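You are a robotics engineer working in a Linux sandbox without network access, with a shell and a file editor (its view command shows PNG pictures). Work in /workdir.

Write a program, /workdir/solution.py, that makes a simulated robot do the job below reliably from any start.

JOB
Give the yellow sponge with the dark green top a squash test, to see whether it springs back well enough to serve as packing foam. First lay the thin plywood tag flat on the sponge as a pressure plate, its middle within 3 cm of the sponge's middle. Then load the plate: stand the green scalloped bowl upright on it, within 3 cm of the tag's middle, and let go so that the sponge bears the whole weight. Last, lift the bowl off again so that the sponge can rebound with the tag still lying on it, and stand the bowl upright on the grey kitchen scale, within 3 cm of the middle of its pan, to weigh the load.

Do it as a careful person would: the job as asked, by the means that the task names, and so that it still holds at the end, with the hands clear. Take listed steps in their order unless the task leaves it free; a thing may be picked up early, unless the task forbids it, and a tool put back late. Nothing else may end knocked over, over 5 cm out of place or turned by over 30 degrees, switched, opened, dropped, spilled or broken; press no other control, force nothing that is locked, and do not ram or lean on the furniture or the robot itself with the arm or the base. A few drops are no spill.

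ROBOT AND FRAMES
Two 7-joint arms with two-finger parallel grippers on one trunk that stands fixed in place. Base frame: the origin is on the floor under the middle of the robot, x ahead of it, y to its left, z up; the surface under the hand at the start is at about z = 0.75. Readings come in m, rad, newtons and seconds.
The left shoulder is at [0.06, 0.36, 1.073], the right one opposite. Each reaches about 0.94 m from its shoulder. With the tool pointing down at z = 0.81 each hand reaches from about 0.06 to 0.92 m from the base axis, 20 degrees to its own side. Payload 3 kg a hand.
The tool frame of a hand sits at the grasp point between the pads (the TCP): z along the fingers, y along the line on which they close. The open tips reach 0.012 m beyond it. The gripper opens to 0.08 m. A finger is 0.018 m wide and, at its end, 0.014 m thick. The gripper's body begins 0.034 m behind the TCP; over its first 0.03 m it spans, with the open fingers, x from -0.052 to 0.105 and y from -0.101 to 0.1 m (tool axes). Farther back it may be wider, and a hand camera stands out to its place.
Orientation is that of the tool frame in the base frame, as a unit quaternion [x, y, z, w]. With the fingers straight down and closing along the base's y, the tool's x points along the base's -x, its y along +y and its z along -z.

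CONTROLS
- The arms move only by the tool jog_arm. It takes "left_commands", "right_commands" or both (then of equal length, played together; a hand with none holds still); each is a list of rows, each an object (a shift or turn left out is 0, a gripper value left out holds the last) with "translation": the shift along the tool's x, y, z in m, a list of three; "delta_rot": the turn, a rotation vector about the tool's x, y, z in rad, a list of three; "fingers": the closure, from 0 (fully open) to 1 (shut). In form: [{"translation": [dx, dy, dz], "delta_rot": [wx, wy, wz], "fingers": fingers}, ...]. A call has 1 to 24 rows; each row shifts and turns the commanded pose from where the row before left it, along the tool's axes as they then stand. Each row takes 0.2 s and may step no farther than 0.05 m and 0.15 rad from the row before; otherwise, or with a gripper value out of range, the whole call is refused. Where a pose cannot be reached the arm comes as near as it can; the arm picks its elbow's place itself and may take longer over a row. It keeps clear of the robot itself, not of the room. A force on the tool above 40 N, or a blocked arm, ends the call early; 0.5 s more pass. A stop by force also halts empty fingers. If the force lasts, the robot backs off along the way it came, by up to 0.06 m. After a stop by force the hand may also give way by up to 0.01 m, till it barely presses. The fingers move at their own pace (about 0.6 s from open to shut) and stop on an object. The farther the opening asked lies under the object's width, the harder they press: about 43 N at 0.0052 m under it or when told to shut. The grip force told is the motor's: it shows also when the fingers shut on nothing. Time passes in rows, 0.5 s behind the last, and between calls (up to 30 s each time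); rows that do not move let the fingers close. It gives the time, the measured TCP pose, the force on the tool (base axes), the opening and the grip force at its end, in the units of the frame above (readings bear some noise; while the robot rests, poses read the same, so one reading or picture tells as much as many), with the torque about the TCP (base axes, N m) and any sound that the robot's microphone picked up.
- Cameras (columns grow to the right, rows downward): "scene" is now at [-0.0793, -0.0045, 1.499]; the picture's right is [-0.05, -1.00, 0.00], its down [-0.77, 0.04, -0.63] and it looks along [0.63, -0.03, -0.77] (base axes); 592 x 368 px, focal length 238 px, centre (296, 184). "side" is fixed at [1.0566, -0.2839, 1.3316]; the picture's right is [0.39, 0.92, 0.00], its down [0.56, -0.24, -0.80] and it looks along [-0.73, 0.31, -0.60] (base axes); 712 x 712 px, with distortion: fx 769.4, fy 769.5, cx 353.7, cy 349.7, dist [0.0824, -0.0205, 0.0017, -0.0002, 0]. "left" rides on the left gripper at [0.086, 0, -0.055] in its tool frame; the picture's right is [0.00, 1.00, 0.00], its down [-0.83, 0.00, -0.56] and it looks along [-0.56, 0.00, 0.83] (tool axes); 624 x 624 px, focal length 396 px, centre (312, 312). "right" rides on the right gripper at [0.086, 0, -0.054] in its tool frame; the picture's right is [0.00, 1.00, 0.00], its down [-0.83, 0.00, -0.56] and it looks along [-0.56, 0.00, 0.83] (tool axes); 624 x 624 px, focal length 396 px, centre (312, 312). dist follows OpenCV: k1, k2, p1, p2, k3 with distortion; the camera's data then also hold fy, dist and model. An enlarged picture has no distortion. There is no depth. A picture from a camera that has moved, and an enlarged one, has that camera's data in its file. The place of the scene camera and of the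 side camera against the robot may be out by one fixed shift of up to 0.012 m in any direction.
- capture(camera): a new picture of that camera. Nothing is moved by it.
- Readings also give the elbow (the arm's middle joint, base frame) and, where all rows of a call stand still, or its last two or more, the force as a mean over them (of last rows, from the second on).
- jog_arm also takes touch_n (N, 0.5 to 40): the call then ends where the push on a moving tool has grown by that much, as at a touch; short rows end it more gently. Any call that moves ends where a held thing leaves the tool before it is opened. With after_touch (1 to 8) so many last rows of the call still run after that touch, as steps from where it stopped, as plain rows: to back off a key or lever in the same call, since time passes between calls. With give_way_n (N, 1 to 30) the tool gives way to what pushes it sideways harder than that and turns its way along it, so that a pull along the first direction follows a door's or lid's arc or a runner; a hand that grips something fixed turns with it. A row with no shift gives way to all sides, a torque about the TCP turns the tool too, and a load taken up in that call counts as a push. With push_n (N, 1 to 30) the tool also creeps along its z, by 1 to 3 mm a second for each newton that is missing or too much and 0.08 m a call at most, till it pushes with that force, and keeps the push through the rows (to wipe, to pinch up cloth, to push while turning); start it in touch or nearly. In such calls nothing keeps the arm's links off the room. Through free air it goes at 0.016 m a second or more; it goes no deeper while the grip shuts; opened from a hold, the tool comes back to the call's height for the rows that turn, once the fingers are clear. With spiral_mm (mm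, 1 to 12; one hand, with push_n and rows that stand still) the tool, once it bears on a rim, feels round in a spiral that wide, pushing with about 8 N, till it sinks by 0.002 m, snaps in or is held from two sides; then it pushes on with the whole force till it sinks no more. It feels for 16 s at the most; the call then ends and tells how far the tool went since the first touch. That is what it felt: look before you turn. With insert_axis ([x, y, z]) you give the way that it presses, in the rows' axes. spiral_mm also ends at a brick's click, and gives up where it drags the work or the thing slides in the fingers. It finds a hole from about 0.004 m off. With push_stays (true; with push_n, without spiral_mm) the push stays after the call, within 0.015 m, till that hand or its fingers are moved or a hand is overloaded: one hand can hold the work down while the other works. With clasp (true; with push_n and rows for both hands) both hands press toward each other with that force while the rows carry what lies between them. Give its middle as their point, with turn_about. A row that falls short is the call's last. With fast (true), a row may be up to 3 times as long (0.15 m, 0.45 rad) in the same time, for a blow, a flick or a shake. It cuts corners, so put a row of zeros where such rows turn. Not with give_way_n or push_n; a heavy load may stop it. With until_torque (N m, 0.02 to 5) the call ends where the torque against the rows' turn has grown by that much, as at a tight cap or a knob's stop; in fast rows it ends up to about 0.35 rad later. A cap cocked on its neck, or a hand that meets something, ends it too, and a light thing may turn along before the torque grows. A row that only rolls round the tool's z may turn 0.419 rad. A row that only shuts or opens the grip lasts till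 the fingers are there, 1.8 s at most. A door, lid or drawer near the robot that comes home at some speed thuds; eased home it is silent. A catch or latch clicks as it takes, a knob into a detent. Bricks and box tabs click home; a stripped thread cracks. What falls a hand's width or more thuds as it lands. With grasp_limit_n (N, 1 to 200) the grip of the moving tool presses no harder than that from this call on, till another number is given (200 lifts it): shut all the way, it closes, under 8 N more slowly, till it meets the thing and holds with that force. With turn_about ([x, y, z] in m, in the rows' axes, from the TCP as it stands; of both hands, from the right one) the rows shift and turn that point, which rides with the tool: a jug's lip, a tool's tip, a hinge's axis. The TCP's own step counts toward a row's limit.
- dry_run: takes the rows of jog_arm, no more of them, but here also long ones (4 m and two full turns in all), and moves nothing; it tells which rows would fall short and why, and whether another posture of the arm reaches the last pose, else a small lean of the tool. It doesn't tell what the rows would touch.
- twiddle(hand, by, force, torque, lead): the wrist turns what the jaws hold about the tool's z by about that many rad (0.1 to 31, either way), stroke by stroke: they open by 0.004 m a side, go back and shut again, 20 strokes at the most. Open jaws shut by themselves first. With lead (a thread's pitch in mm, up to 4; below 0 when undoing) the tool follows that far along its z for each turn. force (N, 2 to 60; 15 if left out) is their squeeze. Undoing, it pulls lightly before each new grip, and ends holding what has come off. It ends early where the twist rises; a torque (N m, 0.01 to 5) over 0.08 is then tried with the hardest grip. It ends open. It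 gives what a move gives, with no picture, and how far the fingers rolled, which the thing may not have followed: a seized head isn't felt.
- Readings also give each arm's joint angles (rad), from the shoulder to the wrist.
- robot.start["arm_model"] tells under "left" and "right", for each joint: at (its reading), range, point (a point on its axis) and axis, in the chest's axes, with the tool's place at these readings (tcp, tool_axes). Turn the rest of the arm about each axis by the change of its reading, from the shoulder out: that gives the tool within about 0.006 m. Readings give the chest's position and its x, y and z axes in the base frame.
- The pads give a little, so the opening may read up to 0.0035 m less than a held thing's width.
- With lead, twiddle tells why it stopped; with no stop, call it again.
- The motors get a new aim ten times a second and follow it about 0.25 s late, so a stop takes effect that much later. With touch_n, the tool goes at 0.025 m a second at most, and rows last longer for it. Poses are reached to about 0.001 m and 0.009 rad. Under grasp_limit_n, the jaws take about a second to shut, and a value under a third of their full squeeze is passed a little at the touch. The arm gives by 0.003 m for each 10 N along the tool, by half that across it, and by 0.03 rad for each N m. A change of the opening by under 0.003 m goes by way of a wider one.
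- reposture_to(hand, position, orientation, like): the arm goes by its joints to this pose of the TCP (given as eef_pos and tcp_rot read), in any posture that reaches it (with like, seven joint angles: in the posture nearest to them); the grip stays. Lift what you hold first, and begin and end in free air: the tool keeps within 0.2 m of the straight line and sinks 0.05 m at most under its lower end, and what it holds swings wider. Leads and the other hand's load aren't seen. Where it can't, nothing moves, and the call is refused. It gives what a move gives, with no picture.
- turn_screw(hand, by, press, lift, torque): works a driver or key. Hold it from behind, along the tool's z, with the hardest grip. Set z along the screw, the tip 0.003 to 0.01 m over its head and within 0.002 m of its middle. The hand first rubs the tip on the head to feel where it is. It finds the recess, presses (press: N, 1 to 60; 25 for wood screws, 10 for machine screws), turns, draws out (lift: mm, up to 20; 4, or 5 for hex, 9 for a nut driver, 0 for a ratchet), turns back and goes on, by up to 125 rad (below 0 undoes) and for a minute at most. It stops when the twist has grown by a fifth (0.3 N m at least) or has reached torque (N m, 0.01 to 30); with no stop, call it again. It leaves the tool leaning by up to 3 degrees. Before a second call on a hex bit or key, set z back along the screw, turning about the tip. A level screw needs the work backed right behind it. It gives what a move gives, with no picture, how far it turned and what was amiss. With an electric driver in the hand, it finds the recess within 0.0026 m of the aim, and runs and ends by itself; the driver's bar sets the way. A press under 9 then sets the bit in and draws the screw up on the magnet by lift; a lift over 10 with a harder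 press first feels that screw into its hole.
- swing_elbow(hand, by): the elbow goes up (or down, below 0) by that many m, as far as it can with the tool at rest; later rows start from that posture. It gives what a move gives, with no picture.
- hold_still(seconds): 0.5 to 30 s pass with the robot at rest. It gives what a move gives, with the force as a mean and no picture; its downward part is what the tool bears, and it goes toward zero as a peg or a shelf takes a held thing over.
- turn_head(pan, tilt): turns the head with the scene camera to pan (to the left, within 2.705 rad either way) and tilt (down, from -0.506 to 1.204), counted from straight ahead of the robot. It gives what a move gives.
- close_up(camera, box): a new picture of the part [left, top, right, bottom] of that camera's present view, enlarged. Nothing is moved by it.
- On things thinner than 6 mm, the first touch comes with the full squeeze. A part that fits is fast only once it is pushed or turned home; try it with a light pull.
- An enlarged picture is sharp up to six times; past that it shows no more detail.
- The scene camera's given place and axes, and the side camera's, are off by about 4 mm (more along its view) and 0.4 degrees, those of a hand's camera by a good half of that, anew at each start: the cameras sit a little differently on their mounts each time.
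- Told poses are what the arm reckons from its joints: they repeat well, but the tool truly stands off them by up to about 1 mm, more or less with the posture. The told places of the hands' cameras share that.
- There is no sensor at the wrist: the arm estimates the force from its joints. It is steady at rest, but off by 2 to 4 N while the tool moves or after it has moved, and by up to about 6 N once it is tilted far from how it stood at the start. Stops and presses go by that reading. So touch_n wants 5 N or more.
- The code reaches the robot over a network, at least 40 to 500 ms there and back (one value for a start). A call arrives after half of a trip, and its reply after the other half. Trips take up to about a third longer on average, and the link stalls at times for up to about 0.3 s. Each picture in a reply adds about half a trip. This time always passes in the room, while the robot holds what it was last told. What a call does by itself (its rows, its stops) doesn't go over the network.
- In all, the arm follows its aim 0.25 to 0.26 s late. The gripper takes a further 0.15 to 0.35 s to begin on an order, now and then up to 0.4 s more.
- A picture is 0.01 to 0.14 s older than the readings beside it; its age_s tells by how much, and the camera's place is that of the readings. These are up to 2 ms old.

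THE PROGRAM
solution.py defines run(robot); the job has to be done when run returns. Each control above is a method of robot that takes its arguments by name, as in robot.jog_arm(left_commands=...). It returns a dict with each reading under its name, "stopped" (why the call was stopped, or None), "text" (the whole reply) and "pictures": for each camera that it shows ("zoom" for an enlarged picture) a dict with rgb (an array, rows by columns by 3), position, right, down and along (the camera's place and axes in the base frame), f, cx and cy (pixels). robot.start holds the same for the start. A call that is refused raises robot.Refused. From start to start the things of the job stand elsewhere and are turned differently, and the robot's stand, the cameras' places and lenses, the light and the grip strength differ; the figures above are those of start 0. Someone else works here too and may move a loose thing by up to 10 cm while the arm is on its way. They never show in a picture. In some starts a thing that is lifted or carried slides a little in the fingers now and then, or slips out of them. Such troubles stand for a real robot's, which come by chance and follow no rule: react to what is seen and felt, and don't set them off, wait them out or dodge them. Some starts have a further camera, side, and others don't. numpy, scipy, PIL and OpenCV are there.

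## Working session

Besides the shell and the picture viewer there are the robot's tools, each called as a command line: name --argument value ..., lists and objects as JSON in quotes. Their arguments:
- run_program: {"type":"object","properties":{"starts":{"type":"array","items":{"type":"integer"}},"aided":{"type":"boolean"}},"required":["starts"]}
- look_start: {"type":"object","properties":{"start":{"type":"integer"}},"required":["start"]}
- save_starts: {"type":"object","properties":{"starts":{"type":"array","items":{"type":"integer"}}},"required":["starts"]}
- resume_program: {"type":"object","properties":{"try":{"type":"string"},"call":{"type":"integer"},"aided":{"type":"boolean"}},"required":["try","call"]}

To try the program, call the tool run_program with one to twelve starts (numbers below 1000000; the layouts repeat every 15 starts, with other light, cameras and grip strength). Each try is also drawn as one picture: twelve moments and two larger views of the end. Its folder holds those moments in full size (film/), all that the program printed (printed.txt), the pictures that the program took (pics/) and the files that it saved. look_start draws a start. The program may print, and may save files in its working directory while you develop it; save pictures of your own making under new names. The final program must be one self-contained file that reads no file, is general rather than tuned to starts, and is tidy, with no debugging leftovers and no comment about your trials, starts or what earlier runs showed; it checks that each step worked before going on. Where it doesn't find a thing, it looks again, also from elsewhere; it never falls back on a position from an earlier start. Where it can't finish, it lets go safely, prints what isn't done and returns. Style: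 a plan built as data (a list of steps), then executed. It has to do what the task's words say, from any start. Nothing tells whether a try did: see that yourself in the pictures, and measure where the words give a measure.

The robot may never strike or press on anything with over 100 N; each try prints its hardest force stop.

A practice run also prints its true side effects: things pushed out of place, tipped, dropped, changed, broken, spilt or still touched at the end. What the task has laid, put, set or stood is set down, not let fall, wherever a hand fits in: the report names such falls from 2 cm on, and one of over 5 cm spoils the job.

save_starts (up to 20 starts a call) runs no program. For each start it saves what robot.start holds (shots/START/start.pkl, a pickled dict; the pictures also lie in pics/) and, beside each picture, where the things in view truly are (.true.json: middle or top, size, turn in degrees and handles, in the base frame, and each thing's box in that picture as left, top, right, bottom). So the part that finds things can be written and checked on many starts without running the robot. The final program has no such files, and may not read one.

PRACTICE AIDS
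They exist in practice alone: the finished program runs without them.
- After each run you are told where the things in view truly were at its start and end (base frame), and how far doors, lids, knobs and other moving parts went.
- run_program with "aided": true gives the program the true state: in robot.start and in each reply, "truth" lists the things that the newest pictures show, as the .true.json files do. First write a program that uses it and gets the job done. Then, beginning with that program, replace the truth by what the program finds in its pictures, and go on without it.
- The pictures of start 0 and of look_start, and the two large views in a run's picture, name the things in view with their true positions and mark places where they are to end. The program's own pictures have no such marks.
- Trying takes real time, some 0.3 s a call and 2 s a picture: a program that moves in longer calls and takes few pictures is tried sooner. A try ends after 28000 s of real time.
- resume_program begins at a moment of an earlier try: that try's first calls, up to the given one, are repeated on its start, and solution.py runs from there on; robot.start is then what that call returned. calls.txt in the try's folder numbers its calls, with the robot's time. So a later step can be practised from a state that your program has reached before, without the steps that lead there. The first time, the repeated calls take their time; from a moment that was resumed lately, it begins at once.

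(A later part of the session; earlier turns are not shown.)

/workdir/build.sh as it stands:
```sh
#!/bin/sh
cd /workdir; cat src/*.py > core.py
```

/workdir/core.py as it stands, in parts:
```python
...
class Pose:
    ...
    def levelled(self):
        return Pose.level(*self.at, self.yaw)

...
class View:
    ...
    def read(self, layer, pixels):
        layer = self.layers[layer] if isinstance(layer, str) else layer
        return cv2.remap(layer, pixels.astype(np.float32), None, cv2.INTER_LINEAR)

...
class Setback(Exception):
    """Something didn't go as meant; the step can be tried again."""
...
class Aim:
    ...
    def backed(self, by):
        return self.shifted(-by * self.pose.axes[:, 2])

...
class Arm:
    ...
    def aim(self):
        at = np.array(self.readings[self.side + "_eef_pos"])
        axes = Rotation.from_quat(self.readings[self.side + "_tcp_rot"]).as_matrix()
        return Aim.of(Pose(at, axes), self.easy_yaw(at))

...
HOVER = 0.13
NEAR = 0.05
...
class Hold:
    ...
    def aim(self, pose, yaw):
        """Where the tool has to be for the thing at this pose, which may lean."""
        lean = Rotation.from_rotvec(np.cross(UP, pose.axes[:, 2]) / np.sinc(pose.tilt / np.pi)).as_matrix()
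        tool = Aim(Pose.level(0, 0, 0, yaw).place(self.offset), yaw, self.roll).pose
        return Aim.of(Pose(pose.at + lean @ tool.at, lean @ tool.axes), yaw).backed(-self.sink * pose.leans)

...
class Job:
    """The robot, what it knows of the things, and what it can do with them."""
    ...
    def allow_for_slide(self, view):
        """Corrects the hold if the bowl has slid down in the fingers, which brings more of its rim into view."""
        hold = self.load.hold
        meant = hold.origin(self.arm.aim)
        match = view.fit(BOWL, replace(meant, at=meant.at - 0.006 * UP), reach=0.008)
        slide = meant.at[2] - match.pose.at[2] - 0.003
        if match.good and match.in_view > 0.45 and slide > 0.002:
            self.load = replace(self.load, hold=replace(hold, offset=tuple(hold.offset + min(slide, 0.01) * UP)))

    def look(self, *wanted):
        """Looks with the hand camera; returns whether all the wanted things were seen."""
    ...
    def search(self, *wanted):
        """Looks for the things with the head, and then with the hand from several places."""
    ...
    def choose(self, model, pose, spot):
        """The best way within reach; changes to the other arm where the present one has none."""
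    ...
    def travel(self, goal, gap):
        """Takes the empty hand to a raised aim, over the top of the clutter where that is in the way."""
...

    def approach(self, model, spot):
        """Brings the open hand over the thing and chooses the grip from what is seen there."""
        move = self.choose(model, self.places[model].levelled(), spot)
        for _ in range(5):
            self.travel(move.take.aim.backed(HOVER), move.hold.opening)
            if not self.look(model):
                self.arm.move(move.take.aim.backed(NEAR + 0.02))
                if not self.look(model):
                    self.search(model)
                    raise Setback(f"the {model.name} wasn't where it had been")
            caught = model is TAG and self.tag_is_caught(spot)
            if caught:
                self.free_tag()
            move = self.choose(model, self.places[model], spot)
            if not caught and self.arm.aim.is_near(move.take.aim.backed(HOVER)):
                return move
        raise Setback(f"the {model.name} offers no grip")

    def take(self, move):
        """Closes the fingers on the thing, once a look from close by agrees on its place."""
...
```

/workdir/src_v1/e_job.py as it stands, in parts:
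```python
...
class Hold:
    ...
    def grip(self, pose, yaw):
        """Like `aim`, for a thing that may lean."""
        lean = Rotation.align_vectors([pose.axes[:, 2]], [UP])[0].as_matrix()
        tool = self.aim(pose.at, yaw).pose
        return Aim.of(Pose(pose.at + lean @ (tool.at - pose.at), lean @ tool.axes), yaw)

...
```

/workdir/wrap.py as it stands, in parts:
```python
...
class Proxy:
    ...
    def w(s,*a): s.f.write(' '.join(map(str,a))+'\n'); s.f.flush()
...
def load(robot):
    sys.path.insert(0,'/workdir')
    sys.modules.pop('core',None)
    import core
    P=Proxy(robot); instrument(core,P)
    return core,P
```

```bash
cd /workdir && cp core.py solution.py && for s in 3041 28; do echo == $s; grep -E "bring_over/look|lower_bowl|let_go/set_gap|let_go/draw" runs/021_start$s/log.txt | sed -E 's/cpu=[0-9.]+ //; s/transfer\///; s/yaw=[-0-9]+ //; s/\|onge.*\]//' | cut -c1-215 | tail -11; done; echo; sed -n 1,24p runs/021_start8046/log.txt | grep -E "see tag|approach" | cut -c1-150
```

```text
== 3041
 30 t=  48.2 jog_arm put/let_go/draw_back/move l[0.3808, -0.1384, 0.9152] gap=0.0600 Fz=-1.6 | tag [0.38, -0.139, 0.784] 12.0 0 |bowl [0.573, 0.135, 0.775] -78.0 0   
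 43 t=  64.9 capture bring_over/look l[0.3402, -0.1251, 0.8686] gap=0.0049 Fz=-0.6 | tag [0.38, -0.139, 0.784] 12.0 0 |bowl [0.382, -0.137, 0.85] -82.0 1   
 45 t=  68.4 jog_arm put/lower_bowl/feel l[0.3377, -0.1286, 0.8346] gap=0.0049 Fz=-0.4 | tag [0.38, -0.139, 0.784] 12.0 0 |bowl [0.38, -0.14, 0.816] -82.0 1   
 46 t=  70.9 jog_arm put/lower_bowl/feel l[0.3367, -0.1287, 0.8276] gap=0.0049 Fz=-0.7 | tag [0.38, -0.139, 0.783] 12.0 1 |bowl [0.379, -0.141, 0.81] -82.0 1    STOP:stopped in row 8 (left hand): the force on the to
 47 t=  72.3 jog_arm put/let_go/set_gap l[0.3366, -0.1286, 0.8266] gap=0.0319 Fz=-1.1 | tag [0.379, -0.139, 0.783] 12.0 0 |bowl [0.379, -0.141, 0.81] -82.0 0   
 48 t=  74.3 jog_arm put/let_go/draw_back/move l[0.3129, -0.1211, 0.9483] gap=0.0319 Fz=-1.1 | tag [0.379, -0.139, 0.783] 12.0 0 |bowl [0.379, -0.141, 0.81] -82.0 0   
 63 t=  92.4 capture bring_over/look l[0.5712, -0.1406, 0.8511] gap=0.0049 Fz=0.1 | tag [0.379, -0.139, 0.784] 11.0 0 |bowl [0.614, -0.153, 0.833] -83.0 0   
 65 t=  96.4 jog_arm put/lower_bowl/feel l[0.5748, -0.1379, 0.8183] gap=0.0049 Fz=0.3 | tag [0.379, -0.139, 0.784] 11.0 0 |bowl [0.617, -0.151, 0.8] -83.0 0   
 66 t=  98.7 jog_arm put/lower_bowl/feel l[0.5754, -0.1378, 0.8114] gap=0.0049 Fz=0.1 | tag [0.379, -0.139, 0.784] 11.0 0 |bowl [0.618, -0.15, 0.793] -83.0 0    STOP:stopped in row 8 (left hand): the force on the to
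 67 t= 100.1 jog_arm put/let_go/set_gap l[0.5754, -0.1378, 0.8114] gap=0.0319 Fz=-0.4 | tag [0.379, -0.139, 0.784] 11.0 0 |bowl [0.618, -0.151, 0.793] -83.0 0   
 68 t= 102.4 jog_arm put/let_go/draw_back/move l[0.5479, -0.1297, 0.9472] gap=0.0319 Fz=0.6 | tag [0.379, -0.139, 0.784] 11.0 0 |bowl [0.618, -0.151, 0.793] -83.0 0   
== 28
 23 t=  30.1 jog_arm put/let_go/draw_back/move l[0.3797, 0.0196, 0.9151] gap=0.0599 Fz=-4.7 | tag [0.387, 0.008, 0.784] 124.0 0 |bowl [0.656, 0.207, 0.775] -139.0 0   
 36 t=  43.6 capture bring_over/look l[0.3473, -0.012, 0.87] gap=0.0030 Fz=-4.7 | tag [0.387, 0.008, 0.784] 124.0 0 |bowl [0.385, 0.01, 0.85] -136.0 1   
 38 t=  47.0 jog_arm put/lower_bowl/feel l[0.3488, -0.0148, 0.8345] gap=0.0030 Fz=-4.0 | tag [0.387, 0.008, 0.784] 124.0 0 |bowl [0.386, 0.009, 0.815] -135.0 1   
 39 t=  49.5 jog_arm put/lower_bowl/feel l[0.3486, -0.0152, 0.8283] gap=0.0030 Fz=1.1 | tag [0.388, 0.007, 0.783] 124.0 2 |bowl [0.386, 0.008, 0.809] -135.0 2    STOP:stopped in row 8 (left hand): the force on the t
 40 t=  50.6 jog_arm put/let_go/set_gap l[0.3486, -0.0139, 0.8275] gap=0.0322 Fz=-2.6 | tag [0.389, 0.008, 0.783] 123.0 0 |bowl [0.388, 0.007, 0.81] -135.0 0   
 41 t=  52.4 jog_arm put/let_go/draw_back/move l[0.3259, -0.0257, 0.9475] gap=0.0322 Fz=-2.8 | tag [0.389, 0.008, 0.783] 123.0 0 |bowl [0.388, 0.007, 0.81] -135.0 0   
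 56 t=  67.7 capture bring_over/look l[0.6187, -0.1064, 0.8517] gap=0.0056 Fz=-5.1 | tag [0.389, 0.008, 0.784] 124.0 0 |bowl [0.661, -0.095, 0.833] -134.0 1   
 58 t=  70.7 jog_arm put/lower_bowl/feel l[0.6242, -0.1099, 0.8179] gap=0.0056 Fz=-1.8 | tag [0.389, 0.008, 0.784] 124.0 0 |bowl [0.667, -0.099, 0.799] -134.0 0   
 59 t=  73.2 jog_arm put/lower_bowl/feel l[0.6245, -0.1113, 0.812] gap=0.0056 Fz=-3.0 | tag [0.389, 0.008, 0.784] 124.0 0 |bowl [0.667, -0.1, 0.793] -134.0 1    STOP:stopped in row 8 (left hand): the force on the to
 60 t=  74.3 jog_arm put/let_go/set_gap l[0.6248, -0.1102, 0.812] gap=0.0314 Fz=-2.7 | tag [0.389, 0.008, 0.784] 124.0 0 |bowl [0.668, -0.099, 0.793] -134.0 0   
 61 t=  76.4 jog_arm put/let_go/draw_back/move l[0.5964, -0.1176, 0.9471] gap=0.0314 Fz=-4.6 | tag [0.389, 0.008, 0.784] 124.0 0 |bowl [0.668, -0.099, 0.793] -134.0 0   

      see tag True [0.5095, -0.0167, 0.75] yaw 90 tilt 0 err 16.4
  6 t=   5.4 cpu=0.99 dry_run transfer/approach/choose/reaches l[0.46, 0.4401, 1.1296] yaw=-0 gap=0.0800 Fz=0.5
  7 t=  11.2 cpu=0.00 jog_arm transfer/approach/travel/move l[0.5098, -0.0172, 0.8936] yaw=-90 gap=0.0720 Fz=-0.9 | tag [0.495, -0.009, 0.751] 90.0 0 
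  8 t=  11.2 cpu=0.00 capture transfer/approach/look l[0.5098, -0.0172, 0.8936] yaw=-90 gap=0.0720 Fz=-0.9 | tag [0.495, -0.009, 0.751] 90.0 0 |bowl [
      see tag False
  9 t=  13.3 cpu=1.09 jog_arm transfer/approach/move l[0.5089, -0.0166, 0.8321] yaw=-90 gap=0.0720 Fz=0.5 | tag [0.495, -0.009, 0.751] 90.0 0 |bowl [0
 10 t=  13.3 cpu=0.00 capture transfer/approach/look l[0.5089, -0.0166, 0.8321] yaw=-90 gap=0.0720 Fz=0.5 | tag [0.495, -0.009, 0.751] 90.0 0 |bowl [0
      see tag True [0.4968, -0.0099, 0.75] yaw 90 tilt 0 err 2.0
 11 t=  13.3 cpu=0.31 dry_run transfer/approach/choose/reaches l[0.5089, -0.0166, 0.8321] yaw=-90 gap=0.0720 Fz=0.5
```

```bash
cd /workdir && cat > solution.py <<'EOF'
import sys; sys.path.insert(0,'/workdir')
import wrap
def run(robot):
    core,P=wrap.load(robot)
    reach=core.Job.reach_astride; shallow=[0.007,0.004]
    def astride(job,grip):
        return reach(job,grip.backed(shallow.pop(0) if shallow else 0))
    core.Job.reach_astride=astride
    allow=core.Job.allow_for_slide
    def a(job,view):
        allow(job,view); P.w('      offset',job.load.hold.offset)
    core.Job.allow_for_slide=a
    core.run(P)
EOF
```

```text
(no output)
```

run_program --starts '[25,37]' --aided true

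```text
start 25: the program ran to its end; ended at 96 s after 67 calls; force stops 0; side effects: none; picture: runs/022_start25/film.png
truly, at the start (base frame, m): plywood gift tag middle [0.488, 0.076, 0.751], turned 90.0 degrees; sponge middle [0.466, -0.088, 0.766]; green scalloped bowl middle [0.665, 0.195, 0.775], turned 119.0 degrees; kitchen scale pan top [0.668, -0.1, 0.768], turned -90.0 degrees; glue remover spray trigger middle [0.394, -0.28, 0.93], turned to -0.0 degrees (shut 0.0, open 20.0); glue remover spray middle [0.42, -0.265, 0.862], turned 30.0 degrees; kitchen scale tare button middle [0.564, -0.155, 0.769], slid to -0.0 (shut 0.0, open 0.002); beaded wire bangle middle [0.48, 0.29, 0.753], turned 90.0 degrees; toggles drawer middle [0.439, -0.399, 0.884], slid to 0.0 (shut 0.0, open 0.11); jewellery box lid middle [0.455, 0.46, 0.806], turned to -0.0 degrees (shut 0.0, open 100.0); measuring jug middle [0.7, -0.34, 0.822], turned -70.0 degrees; kitchen scale middle [0.65, -0.1, 0.759], turned -90.0 degrees; wood beads drawer middle [0.439, -0.399, 0.828], slid to 0.0 (shut 0.0, open 0.11); walnut jewellery box middle [0.455, 0.46, 0.775], turned 90.0 degrees; pink bead strand middle [0.623, 0.382, 0.759]; repairs drawer middle [0.439, -0.399, 0.772], slid to 0.0 (shut 0.0, open 0.11)
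truly, at the end (base frame, m): plywood gift tag middle [0.469, -0.087, 0.784], turned 22.0 degrees; sponge middle [0.466, -0.088, 0.766]; green scalloped bowl middle [0.669, -0.098, 0.793], turned 131.0 degrees; kitchen scale pan top [0.668, -0.1, 0.768], turned -90.0 degrees; toggles drawer middle [0.439, -0.399, 0.884], slid to 0.0 (shut 0.0, open 0.11); steel hoops drawer middle [0.439, -0.506, 0.884], slid to 0.0 (shut 0.0, open 0.11); glue remover spray trigger middle [0.394, -0.28, 0.93], turned to -0.0 degrees (shut 0.0, open 20.0); star charms drawer middle [0.439, -0.614, 0.884], slid to 0.0 (shut 0.0, open 0.11); wood beads drawer middle [0.439, -0.399, 0.828], slid to 0.0 (shut 0.0, open 0.11); brass wire drawer middle [0.439, -0.506, 0.828], slid to 0.0 (shut 0.0, open 0.11); findings chest middle [0.435, -0.56, 0.837], turned 90.0 degrees; jewellery box lid middle [0.455, 0.46, 0.806], turned to -0.0 degrees (shut 0.0, open 100.0); glue remover spray middle [0.42, -0.265, 0.862], turned 30.0 degrees; waxed cord drawer middle [0.439, -0.614, 0.828], slid to 0.0 (shut 0.0, open 0.11); repairs drawer middle [0.439, -0.399, 0.772], slid to 0.0 (shut 0.0, open 0.11); walnut jewellery box middle [0.455, 0.46, 0.775], turned 90.0 degrees
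truly, parts that move: glue remover spray trigger turns from 0 (shut) to 20 (open) degrees: -0 at the start, -0 to -0 on the way, -0 at the end; kitchen scale tare button slides from 0 (shut) to 2 (open) mm: -0 at the start, -0 to -0 on the way, -0 at the end; toggles drawer slides from 0 (shut) to 110 (open) mm: 0 at the start, 0 to 0 on the way, 0 at the end; jewellery box lid turns from 0 (shut) to 100 (open) degrees: -0 at the start, -0 to -0 on the way, -0 at the end; wood beads drawer slides from 0 (shut) to 110 (open) mm: 0 at the start, 0 to 0 on the way, 0 at the end; repairs drawer slides from 0 (shut) to 110 (open) mm: 0 at the start, 0 to 0 on the way, 0 at the end; steel hoops drawer slides from 0 (shut) to 110 (open) mm: 0 at the start, 0 to 0 on the way, 0 at the end; star charms drawer slides from 0 (shut) to 110 (open) mm: 0 at the start, 0 to 0 on the way, 0 at the end

start 37: the program ran to its end; ended at 88 s after 66 calls; force stops 0; side effects: none; picture: runs/022_start37/film.png
truly, at the start (base frame, m): plywood gift tag middle [0.37, -0.05, 0.751], turned 90.0 degrees; sponge middle [0.57, 0.091, 0.766]; green scalloped bowl middle [0.665, 0.268, 0.775], turned -108.0 degrees; kitchen scale pan top [0.618, -0.1, 0.768], turned -90.0 degrees; kitchen scale tare button middle [0.514, -0.155, 0.769], slid to -0.0 (shut 0.0, open 0.002); kitchen scale middle [0.6, -0.1, 0.759], turned -90.0 degrees; glue remover spray trigger middle [0.343, -0.28, 0.93], turned to -0.0 degrees (shut 0.0, open 20.0); measuring jug middle [0.65, -0.34, 0.822], turned -70.0 degrees; glue remover spray middle [0.37, -0.265, 0.862], turned 30.0 degrees; green bead strand middle [0.746, -0.133, 0.758]; pink bead strand middle [0.573, 0.382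, 0.759]; beaded wire bangle middle [0.43, 0.29, 0.753], turned 90.0 degrees; green bead strand middle [0.757, -0.149, 0.756]; jewellery box lid middle [0.405, 0.46, 0.806], turned to -0.0 degrees (shut 0.0, open 100.0); peach bead strand middle [0.756, -0.052, 0.759]; peach bead strand middle [0.758, -0.042, 0.757]
truly, at the end (base frame, m): plywood gift tag middle [0.567, 0.092, 0.784], turned 138.0 degrees; sponge middle [0.57, 0.091, 0.766]; green scalloped bowl middle [0.62, -0.103, 0.793], turned -117.0 degrees; kitchen scale pan top [0.618, -0.1, 0.768], turned -90.0 degrees; toggles drawer middle [0.389, -0.399, 0.884], slid to 0.0 (shut 0.0, open 0.11); steel hoops drawer middle [0.389, -0.506, 0.884], slid to 0.0 (shut 0.0, open 0.11); glue remover spray trigger middle [0.343, -0.28, 0.93], turned to -0.0 degrees (shut 0.0, open 20.0); star charms drawer middle [0.389, -0.614, 0.884], slid to 0.0 (shut 0.0, open 0.11); findings chest middle [0.385, -0.56, 0.837], turned 90.0 degrees; jewellery box lid middle [0.405, 0.46, 0.806], turned to -0.0 degrees (shut 0.0, open 100.0); glue remover spray middle [0.37, -0.265, 0.862], turned 30.0 degrees; waxed cord drawer middle [0.389, -0.614, 0.828], slid to 0.0 (shut 0.0, open 0.11); repairs drawer middle [0.389, -0.399, 0.772], slid to 0.0 (shut 0.0, open 0.11); walnut jewellery box middle [0.405, 0.46, 0.775], turned 90.0 degrees; measuring jug middle [0.65, -0.34, 0.822], turned -70.0 degrees; heart charms drawer middle [0.389, -0.721, 0.884], slid to 0.0 (shut 0.0, open 0.11)
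truly, parts that move: kitchen scale tare button slides from 0 (shut) to 2 (open) mm: -0 at the start, -0 to -0 on the way, -0 at the end; glue remover spray trigger turns from 0 (shut) to 20 (open) degrees: -0 at the start, -0 to -0 on the way, -0 at the end; jewellery box lid turns from 0 (shut) to 100 (open) degrees: -0 at the start, -0 to -0 on the way, -0 at the end; star charms drawer slides from 0 (shut) to 110 (open) mm: 0 at the start, 0 to 0 on the way, 0 at the end; waxed cord drawer slides from 0 (shut) to 110 (open) mm: 0 at the start, 0 to 0 on the way, 0 at the end; repairs drawer slides from 0 (shut) to 110 (open) mm: 0 at the start, 0 to 0 on the way, 0 at the end; heart charms drawer slides from 0 (shut) to 110 (open) mm: 0 at the start, 0 to 0 on the way, 0 at the end; rings drawer slides from 0 (shut) to 110 (open) mm: 0 at the start, 0 to 0 on the way, 0 at the end
```

```bash
cd /workdir && cp core.py solution.py && for s in 25 37; do echo == $s; grep -E "bring_over/look|lower_bowl|let_go/set_gap|  offset" runs/022_start$s/log.txt | sed -E 's/cpu=[0-9.]+ //; s/transfer\///; s/yaw=[-0-9]+ //; s/\|onge.*\]//; s/np.float64//g; s/STOP.*/STOP/; s/ +/ /g; s/jog_arm //' | cut -c1-185 | tail -n +3; done
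```

```text
== 25
 36 t= 49.4 capture bring_over/look l[0.423, -0.0851, 0.8681] gap=0.0053 Fz=-0.7 | tag [0.465, -0.086, 0.784] 22.0 0 |bowl [0.468, -0.085, 0.84] 124.0 1 
 offset ((0.0), (-0.043), (0.047639161359216156))
 38 t= 53.0 put/lower_bowl/feel l[0.4211, -0.0857, 0.8395] gap=0.0053 Fz=-0.4 | tag [0.465, -0.086, 0.784] 22.0 0 |bowl [0.466, -0.086, 0.811] 124.0 1 
 39 t= 54.6 put/lower_bowl/feel l[0.4212, -0.0858, 0.8375] gap=0.0053 Fz=1.0 | tag [0.467, -0.087, 0.783] 22.0 1 |bowl [0.467, -0.085, 0.81] 124.0 1 STOP
 40 t= 56.1 put/lower_bowl/feel l[0.4218, -0.0859, 0.8367] gap=0.0054 Fz=3.1 | tag [0.468, -0.087, 0.783] 22.0 1 |bowl [0.468, -0.085, 0.809] 124.0 2 STOP
 41 t= 57.4 put/let_go/set_gap l[0.4211, -0.0856, 0.8363] gap=0.0324 Fz=1.5 | tag [0.469, -0.087, 0.783] 22.0 0 |bowl [0.469, -0.086, 0.81] 124.0 0 
 57 t= 76.1 capture bring_over/look l[0.6249, -0.0977, 0.8529] gap=0.0051 Fz=0.6 | tag [0.469, -0.087, 0.784] 22.0 0 |bowl [0.669, -0.098, 0.83] 127.0 2 
 offset (0, -0.043, 0.043)
 59 t= 79.7 put/lower_bowl/feel l[0.6239, -0.0987, 0.8171] gap=0.0042 Fz=-0.1 | tag [0.469, -0.087, 0.784] 22.0 0 |bowl [0.668, -0.097, 0.794] 132.0 2 
 60 t= 81.1 put/lower_bowl/feel l[0.6239, -0.099, 0.8164] gap=0.0042 Fz=-0.3 | tag [0.469, -0.087, 0.784] 22.0 0 |bowl [0.668, -0.098, 0.793] 132.0 2 STOP
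 61 t= 82.5 put/lower_bowl/feel l[0.6241, -0.0986, 0.8161] gap=0.0042 Fz=0.1 | tag [0.469, -0.087, 0.784] 22.0 0 |bowl [0.668, -0.097, 0.793] 131.0 1 STOP
 62 t= 83.8 put/let_go/set_gap l[0.6242, -0.0986, 0.816] gap=0.0323 Fz=0.6 | tag [0.469, -0.087, 0.784] 22.0 0 |bowl [0.669, -0.098, 0.793] 131.0 0 
== 37
 36 t= 45.8 capture bring_over/look l[0.5395, 0.0561, 0.8669] gap=0.0044 Fz=-2.6 | tag [0.568, 0.091, 0.784] 138.0 0 |bowl [0.572, 0.087, 0.842] -114.0 2 
 offset ((0.0), (-0.043), (0.04889760163191277))
 38 t= 49.6 put/lower_bowl/feel l[0.5385, 0.0555, 0.8404] gap=0.0044 Fz=-1.5 | tag [0.568, 0.091, 0.784] 138.0 0 |bowl [0.571, 0.087, 0.816] -114.0 1 
 39 t= 51.8 put/lower_bowl/feel l[0.539, 0.0553, 0.8341] gap=0.0044 Fz=-0.1 | tag [0.567, 0.092, 0.783] 138.0 2 |bowl [0.572, 0.087, 0.81] -114.0 2 STOP
 40 t= 53.1 put/let_go/set_gap l[0.5388, 0.0554, 0.8339] gap=0.0316 Fz=0.7 | tag [0.567, 0.092, 0.783] 138.0 0 |bowl [0.571, 0.089, 0.81] -114.0 0 
 56 t= 70.5 capture bring_over/look l[0.578, -0.1247, 0.8514] gap=0.0054 Fz=-2.2 | tag [0.567, 0.092, 0.784] 138.0 0 |bowl [0.617, -0.101, 0.828] -117.0 1 
 offset (0, -0.043, 0.043)
 58 t= 74.1 put/lower_bowl/feel l[0.5812, -0.1261, 0.8186] gap=0.0054 Fz=-1.7 | tag [0.567, 0.092, 0.784] 138.0 0 |bowl [0.62, -0.103, 0.795] -117.0 1 
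 59 t= 75.7 put/lower_bowl/feel l[0.5812, -0.1273, 0.816] gap=0.0054 Fz=0.2 | tag [0.567, 0.092, 0.784] 138.0 0 |bowl [0.62, -0.104, 0.793] -117.0 1 STOP
 60 t= 77.2 put/lower_bowl/feel l[0.5811, -0.1268, 0.816] gap=0.0054 Fz=-0.8 | tag [0.567, 0.092, 0.784] 138.0 0 |bowl [0.62, -0.103, 0.793] -117.0 1 STOP
 61 t= 78.5 put/let_go/set_gap l[0.5811, -0.1266, 0.8159] gap=0.0326 Fz=-0.7 | tag [0.567, 0.092, 0.784] 138.0 0 |bowl [0.62, -0.103, 0.793] -117.0 0 
```

```bash
cd /workdir && python - <<'EOF'
def sub(path, old, new):
    s=open(path).read(); assert s.count(old)==1,(path,old,s.count(old)); open(path,'w').write(s.replace(old,new))
J='src/e_job.py'
sub(J,'''        """Corrects the hold if the bowl has slid down in the fingers, which brings more of its rim into view."""
''','''        """Corrects the hold where the bowl has slid down in the fingers and so shows more of its rim.

        The slide is rated a little low, so that the bowl meets its base before it is let go.
        """
''')
sub(J,'''    def approach(self, model, spot):
        """Brings the open hand over the thing and chooses the grip from what is seen there."""
        move = self.choose(model, self.places[model].levelled(), spot)
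        for _ in range(5):
            self.travel(move.take.aim.backed(HOVER), move.hold.opening)
            if not self.look(model):
                self.arm.move(move.take.aim.backed(NEAR + 0.02))
                if not self.look(model):
                    self.search(model)
                    raise Setback(f"the {model.name} wasn't where it had been")
''','''    def sight(self, move):
        """Looks for the thing from over its place, then from lower down, and then all over the table."""
        self.travel(move.take.aim.backed(HOVER), move.hold.opening)
        if self.look(move.model):
            return
        self.arm.move(move.take.aim.backed(NEAR + 0.02))
        if not self.look(move.model):
            self.search(move.model)
            raise Setback(f"the {move.model.name} wasn't where it had been")

    def approach(self, model, spot):
        """Brings the open hand over the thing and chooses the grip from what is seen there."""
        move = self.choose(model, self.places[model].levelled(), spot)
        for _ in range(5):
            self.sight(move)
''')
EOF
./build.sh; cp core.py solution.py; diff solution_v3.py.txt solution.py; awk 'length>115' solution.py; python -c "import solution"; python -c "print([s%15 for s in (50,111,172,233,294,355,416,477,538,599,660,721)])"
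```

```text
752a753,764
>     def allow_for_slide(self, view):
>         """Corrects the hold where the bowl has slid down in the fingers and so shows more of its rim.
> 
>         The slide is rated a little low, so that the bowl meets its base before it is let go.
>         """
>         hold = self.load.hold
>         meant = hold.origin(self.arm.aim)
>         match = view.fit(BOWL, replace(meant, at=meant.at - 0.006 * UP), reach=0.008)
>         slide = meant.at[2] - match.pose.at[2] - 0.003
>         if match.good and match.in_view > 0.45 and slide > 0.002:
>             self.load = replace(self.load, hold=replace(hold, offset=tuple(hold.offset + min(slide, 0.01) * UP)))
> 
759a772,773
>             if held is BOWL:
>                 self.allow_for_slide(view)
941a956,965
>     def sight(self, move):
>         """Looks for the thing from over its place, then from lower down, and then all over the table."""
>         self.travel(move.take.aim.backed(HOVER), move.hold.opening)
>         if self.look(move.model):
>             return
>         self.arm.move(move.take.aim.backed(NEAR + 0.02))
>         if not self.look(move.model):
>             self.search(move.model)
>             raise Setback(f"the {move.model.name} wasn't where it had been")
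> 
946,949c970
<             self.travel(move.take.aim.backed(HOVER), move.hold.opening)
<             if not self.look(model):
<                 self.search(model)
<                 raise Setback(f"the {model.name} wasn't where it had been")
---
>             self.sight(move)
1097c1118
<         self.put(move.hold.aim(self.spot_on(base), move.put.yaw))
---
>         self.put(self.load.hold.aim(self.spot_on(base), move.put.yaw))
[5, 6, 7, 8, 9, 10, 11, 12, 13, 14, 0, 1]
```

run_program --starts '[50,111,172,233,294,355,416,477,538,599,660,721]' --aided false

```text
start 50: the program ran to its end; ended at 111 s after 83 calls; force stops 0; side effects: none; picture: runs/023_start50/film.png
truly, at the start (base frame, m): plywood gift tag middle [0.632, 0.14, 0.751], turned 90.0 degrees; sponge middle [0.46, 0.126, 0.766]; green scalloped bowl middle [0.624, 0.273, 0.775], turned -96.0 degrees; kitchen scale pan top [0.618, -0.1, 0.768], turned -90.0 degrees; jewellery box lid middle [0.405, 0.46, 0.806], turned to -0.0 degrees (shut 0.0, open 100.0); pink bead strand middle [0.573, 0.382, 0.759]; blue bead strand middle [0.581, 0.527, 0.76]; ash gem box middle [0.661, 0.46, 0.769], turned 91.0 degrees; walnut jewellery box middle [0.405, 0.46, 0.775], turned 90.0 degrees; glue remover spray trigger middle [0.344, -0.28, 0.93], turned to -0.0 degrees (shut 0.0, open 20.0); kitchen scale tare button middle [0.514, -0.155, 0.769], slid to -0.0 (shut 0.0, open 0.002); measuring jug middle [0.65, -0.34, 0.822], turned -70.0 degrees; beaded wire bangle middle [0.43, 0.29, 0.753], turned 90.0 degrees; kitchen scale middle [0.6, -0.1, 0.759], turned -90.0 degrees; glue remover spray middle [0.37, -0.265, 0.862], turned 30.0 degrees; rubber stamp middle [0.64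, 0.645, 0.784], turned 95.0 degrees
truly, at the end (base frame, m): plywood gift tag middle [0.46, 0.126, 0.784], turned 66.0 degrees; sponge middle [0.465, 0.127, 0.766]; green scalloped bowl middle [0.619, -0.099, 0.793], turned -96.0 degrees; kitchen scale pan top [0.618, -0.1, 0.768], turned -90.0 degrees; toggles drawer middle [0.389, -0.399, 0.884], slid to 0.0 (shut 0.0, open 0.11); steel hoops drawer middle [0.389, -0.506, 0.884], slid to 0.0 (shut 0.0, open 0.11); glue remover spray trigger middle [0.344, -0.28, 0.93], turned to -0.0 degrees (shut 0.0, open 20.0); star charms drawer middle [0.389, -0.614, 0.884], slid to 0.0 (shut 0.0, open 0.11); findings chest middle [0.385, -0.56, 0.837], turned 90.0 degrees; jewellery box lid middle [0.405, 0.46, 0.806], turned to -0.0 degrees (shut 0.0, open 100.0); glue remover spray middle [0.37, -0.265, 0.862], turned 30.0 degrees; repairs drawer middle [0.389, -0.399, 0.772], slid to 0.0 (shut 0.0, open 0.11); walnut jewellery box middle [0.405, 0.46, 0.775], turned 90.0 degrees; tags drawer middle [0.389, -0.506, 0.772], slid to 0.0 (shut 0.0, open 0.11); measuring jug middle [0.65, -0.34, 0.822], turned -70.0 degrees; pink bead strand middle [0.573, 0.382, 0.759]
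truly, parts that move: jewellery box lid turns from 0 (shut) to 100 (open) degrees: -0 at the start, -0 to -0 on the way, -0 at the end; glue remover spray trigger turns from 0 (shut) to 20 (open) degrees: -0 at the start, -0 to -0 on the way, -0 at the end; kitchen scale tare button slides from 0 (shut) to 2 (open) mm: -0 at the start, -0 to -0 on the way, -0 at the end; repairs drawer slides from 0 (shut) to 110 (open) mm: 0 at the start, 0 to 0 on the way, 0 at the end; tags drawer slides from 0 (shut) to 110 (open) mm: 0 at the start, 0 to 0 on the way, 0 at the end; toggles drawer slides from 0 (shut) to 110 (open) mm: 0 at the start, 0 to 0 on the way, 0 at the end; steel hoops drawer slides from 0 (shut) to 110 (open) mm: 0 at the start, 0 to 0 on the way, 0 at the end; star charms drawer slides from 0 (shut) to 110 (open) mm: 0 at the start, 0 to 0 on the way, 0 at the end
done: find the four things
done: lay the tag on the sponge
setback: the bowl has moved
done: stand the bowl on the tag
done: let the sponge bear the bowl
done: stand the bowl on the scale
done: see that the tag still lies on the sponge
done: take the hands clear

start 111: the program ran to its end; ended at 92 s after 65 calls; force stops 0; side effects: none; picture: runs/023_start111/film.png
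truly, at the start (base frame, m): plywood gift tag middle [0.495, -0.009, 0.751], turned 90.0 degrees; sponge middle [0.359, -0.106, 0.766]; green scalloped bowl middle [0.606, 0.15, 0.775], turned -117.0 degrees; kitchen scale pan top [0.568, -0.2, 0.768], turned -90.0 degrees; measuring jug middle [0.6, -0.44, 0.822], turned -70.0 degrees; kitchen scale middle [0.55, -0.2, 0.759], turned -90.0 degrees; kitchen scale tare button middle [0.464, -0.255, 0.769], slid to -0.0 (shut 0.0, open 0.002); green bead strand middle [0.696, -0.233, 0.758]; green bead strand middle [0.707, -0.249, 0.756]; rose pearl strand middle [0.764, 0.196, 0.759]; white silk thread middle [0.769, 0.202, 0.76]; glue remover spray trigger middle [0.293, -0.38, 0.93], turned to -0.0 degrees (shut 0.0, open 20.0); peach bead strand middle [0.706, -0.152, 0.759]; peach bead strand middle [0.708, -0.142, 0.757]; glue remover spray middle [0.32, -0.365, 0.862], turned 30.0 degrees; pink bead strand middle [0.523, 0.282, 0.759]
truly, at the end (base frame, m): plywood gift tag middle [0.361, -0.104, 0.784], turned 138.0 degrees; sponge middle [0.359, -0.106, 0.766]; green scalloped bowl middle [0.573, -0.199, 0.793], turned -150.0 degrees; kitchen scale pan top [0.568, -0.2, 0.768], turned -90.0 degrees; glue remover spray trigger middle [0.293, -0.38, 0.93], turned to -0.0 degrees (shut 0.0, open 20.0); toggles drawer middle [0.339, -0.499, 0.884], slid to 0.0 (shut 0.0, open 0.11); steel hoops drawer middle [0.339, -0.606, 0.884], slid to 0.0 (shut 0.0, open 0.11); wood beads drawer middle [0.339, -0.499, 0.828], slid to 0.0 (shut 0.0, open 0.11); glue remover spray middle [0.32, -0.365, 0.862], turned 30.0 degrees; measuring jug middle [0.6, -0.44, 0.822], turned -70.0 degrees; jewellery box lid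 middle [0.355, 0.36, 0.806], turned to -0.0 degrees (shut 0.0, open 100.0); brass wire drawer middle [0.339, -0.606, 0.828], slid to 0.0 (shut 0.0, open 0.11); blue bead strand middle [0.531, 0.427, 0.76]; repairs drawer middle [0.339, -0.499, 0.772], slid to 0.0 (shut 0.0, open 0.11); walnut jewellery box middle [0.355, 0.36, 0.775], turned 90.0 degrees; star charms drawer middle [0.339, -0.714, 0.884], slid to 0.0 (shut 0.0, open 0.11)
truly, parts that move: kitchen scale tare button slides from 0 (shut) to 2 (open) mm: -0 at the start, -0 to -0 on the way, -0 at the end; glue remover spray trigger turns from 0 (shut) to 20 (open) degrees: -0 at the start, -0 to -0 on the way, -0 at the end; jewellery box lid turns from 0 (shut) to 100 (open) degrees: -0 at the start, -0 to -0 on the way, -0 at the end; toggles drawer slides from 0 (shut) to 110 (open) mm: 0 at the start, 0 to 0 on the way, 0 at the end; steel hoops drawer slides from 0 (shut) to 110 (open) mm: 0 at the start, 0 to 0 on the way, 0 at the end; wood beads drawer slides from 0 (shut) to 110 (open) mm: 0 at the start, 0 to 0 on the way, 0 at the end; brass wire drawer slides from 0 (shut) to 110 (open) mm: 0 at the start, 0 to 0 on the way, 0 at the end; repairs drawer slides from 0 (shut) to 110 (open) mm: 0 at the start, 0 to 0 on the way, 0 at the end
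done: find the four things
done: lay the tag on the sponge
done: stand the bowl on the tag
done: let the sponge bear the bowl
done: stand the bowl on the scale
done: see that the tag still lies on the sponge
done: take the hands clear

start 172: the program ran to its end; ended at 152 s after 95 calls; force stops 0; side effects: none; picture: runs/023_start172/film.png
truly, at the start (base frame, m): plywood gift tag middle [0.37, -0.05, 0.751], turned 90.0 degrees; sponge middle [0.57, 0.091, 0.766]; green scalloped bowl middle [0.665, 0.268, 0.775], turned -108.0 degrees; kitchen scale pan top [0.618, -0.1, 0.768], turned -90.0 degrees; glue remover spray trigger middle [0.344, -0.28, 0.93], turned to -0.0 degrees (shut 0.0, open 20.0); glue remover spray middle [0.37, -0.265, 0.862], turned 30.0 degrees; kitchen scale tare button middle [0.514, -0.155, 0.769], slid to -0.0 (shut 0.0, open 0.002); kitchen scale middle [0.6, -0.1, 0.759], turned -90.0 degrees; measuring jug middle [0.65, -0.34, 0.822], turned -70.0 degrees; pink bead strand middle [0.573, 0.382, 0.759]; beaded wire bangle middle [0.43, 0.29, 0.753], turned 90.0 degrees; green bead strand middle [0.746, -0.132, 0.758]; green bead strand middle [0.757, -0.149, 0.756]; ash gem box middle [0.661, 0.46, 0.769], turned 91.0 degrees; rose pearl strand middle [0.813, 0.297, 0.759]; rose pearl strand middle [0.818, 0.292, 0.759]
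truly, at the end (base frame, m): plywood gift tag middle [0.569, 0.106, 0.784], turned 154.0 degrees; sponge middle [0.57, 0.1, 0.766]; green scalloped bowl middle [0.618, -0.1, 0.793], turned -48.0 degrees; kitchen scale pan top [0.618, -0.1, 0.768], turned -90.0 degrees; toggles drawer middle [0.389, -0.399, 0.884], slid to 0.0 (shut 0.0, open 0.11); steel hoops drawer middle [0.389, -0.506, 0.884], slid to 0.0 (shut 0.0, open 0.11); glue remover spray trigger middle [0.344, -0.28, 0.93], turned to -0.0 degrees (shut 0.0, open 20.0); star charms drawer middle [0.389, -0.614, 0.884], slid to 0.0 (shut 0.0, open 0.11); findings chest middle [0.385, -0.56, 0.837], turned 90.0 degrees; jewellery box lid middle [0.405, 0.46, 0.806], turned to -0.0 degrees (shut 0.0, open 100.0); glue remover spray middle [0.37, -0.265, 0.862], turned 30.0 degrees; walnut jewellery box middle [0.405, 0.46, 0.775], turned 90.0 degrees; measuring jug middle [0.65, -0.34, 0.822], turned -70.0 degrees; pink bead strand middle [0.573, 0.382, 0.759]; blue bead strand middle [0.581, 0.527, 0.76]; beaded wire bangle middle [0.43, 0.29, 0.753], turned 90.0 degrees
truly, parts that move: glue remover spray trigger turns from 0 (shut) to 20 (open) degrees: -0 at the start, -0 to -0 on the way, -0 at the end; kitchen scale tare button slides from 0 (shut) to 2 (open) mm: -0 at the start, -0 to -0 on the way, -0 at the end; jewellery box lid turns from 0 (shut) to 100 (open) degrees: -0 at the start, -0 to -0 on the way, -0 at the end; repairs drawer slides from 0 (shut) to 110 (open) mm: 0 at the start, 0 to 0 on the way, 0 at the end; toggles drawer slides from 0 (shut) to 110 (open) mm: 0 at the start, 0 to 0 on the way, 0 at the end; steel hoops drawer slides from 0 (shut) to 110 (open) mm: 0 at the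 start, 0 to 0 on the way, 0 at the end; star charms drawer slides from 0 (shut) to 110 (open) mm: 0 at the start, 0 to 0 on the way, 0 at the end
done: find the four things
setback: the tag has moved
done: lay the tag on the sponge
done: stand the bowl on the tag
done: let the sponge bear the bowl
setback: the bowl slipped out of the fingers
done: stand the bowl on the scale
done: see that the tag still lies on the sponge
done: take the hands clear

start 233: the program ran to its end; ended at 90 s after 66 calls; force stops 0; side effects: none; picture: runs/023_start233/film.png
truly, at the start (base frame, m): plywood gift tag middle [0.502, -0.053, 0.751], turned 90.0 degrees; sponge middle [0.298, -0.229, 0.766]; green scalloped bowl middle [0.574, 0.123, 0.775], turned -121.0 degrees; kitchen scale pan top [0.568, -0.2, 0.768], turned -90.0 degrees; measuring jug middle [0.6, -0.44, 0.822], turned -70.0 degrees; pink bead strand middle [0.523, 0.282, 0.759]; glue remover spray trigger middle [0.293, -0.38, 0.93], turned to -0.0 degrees (shut 0.0, open 20.0); toggles drawer middle [0.339, -0.499, 0.884], slid to 0.0 (shut 0.0, open 0.11); kitchen scale tare button middle [0.464, -0.255, 0.769], slid to -0.0 (shut 0.0, open 0.002); glue remover spray middle [0.32, -0.365, 0.862], turned 30.0 degrees; kitchen scale middle [0.55, -0.2, 0.759], turned -90.0 degrees; beaded wire bangle middle [0.38, 0.19, 0.753], turned 90.0 degrees; wood beads drawer middle [0.339, -0.499, 0.828], slid to 0.0 (shut 0.0, open 0.11); ash gem box middle [0.611, 0.36, 0.769], turned 91.0 degrees; green bead strand middle [0.696, -0.233, 0.758]; green bead strand middle [0.707, -0.249, 0.756]
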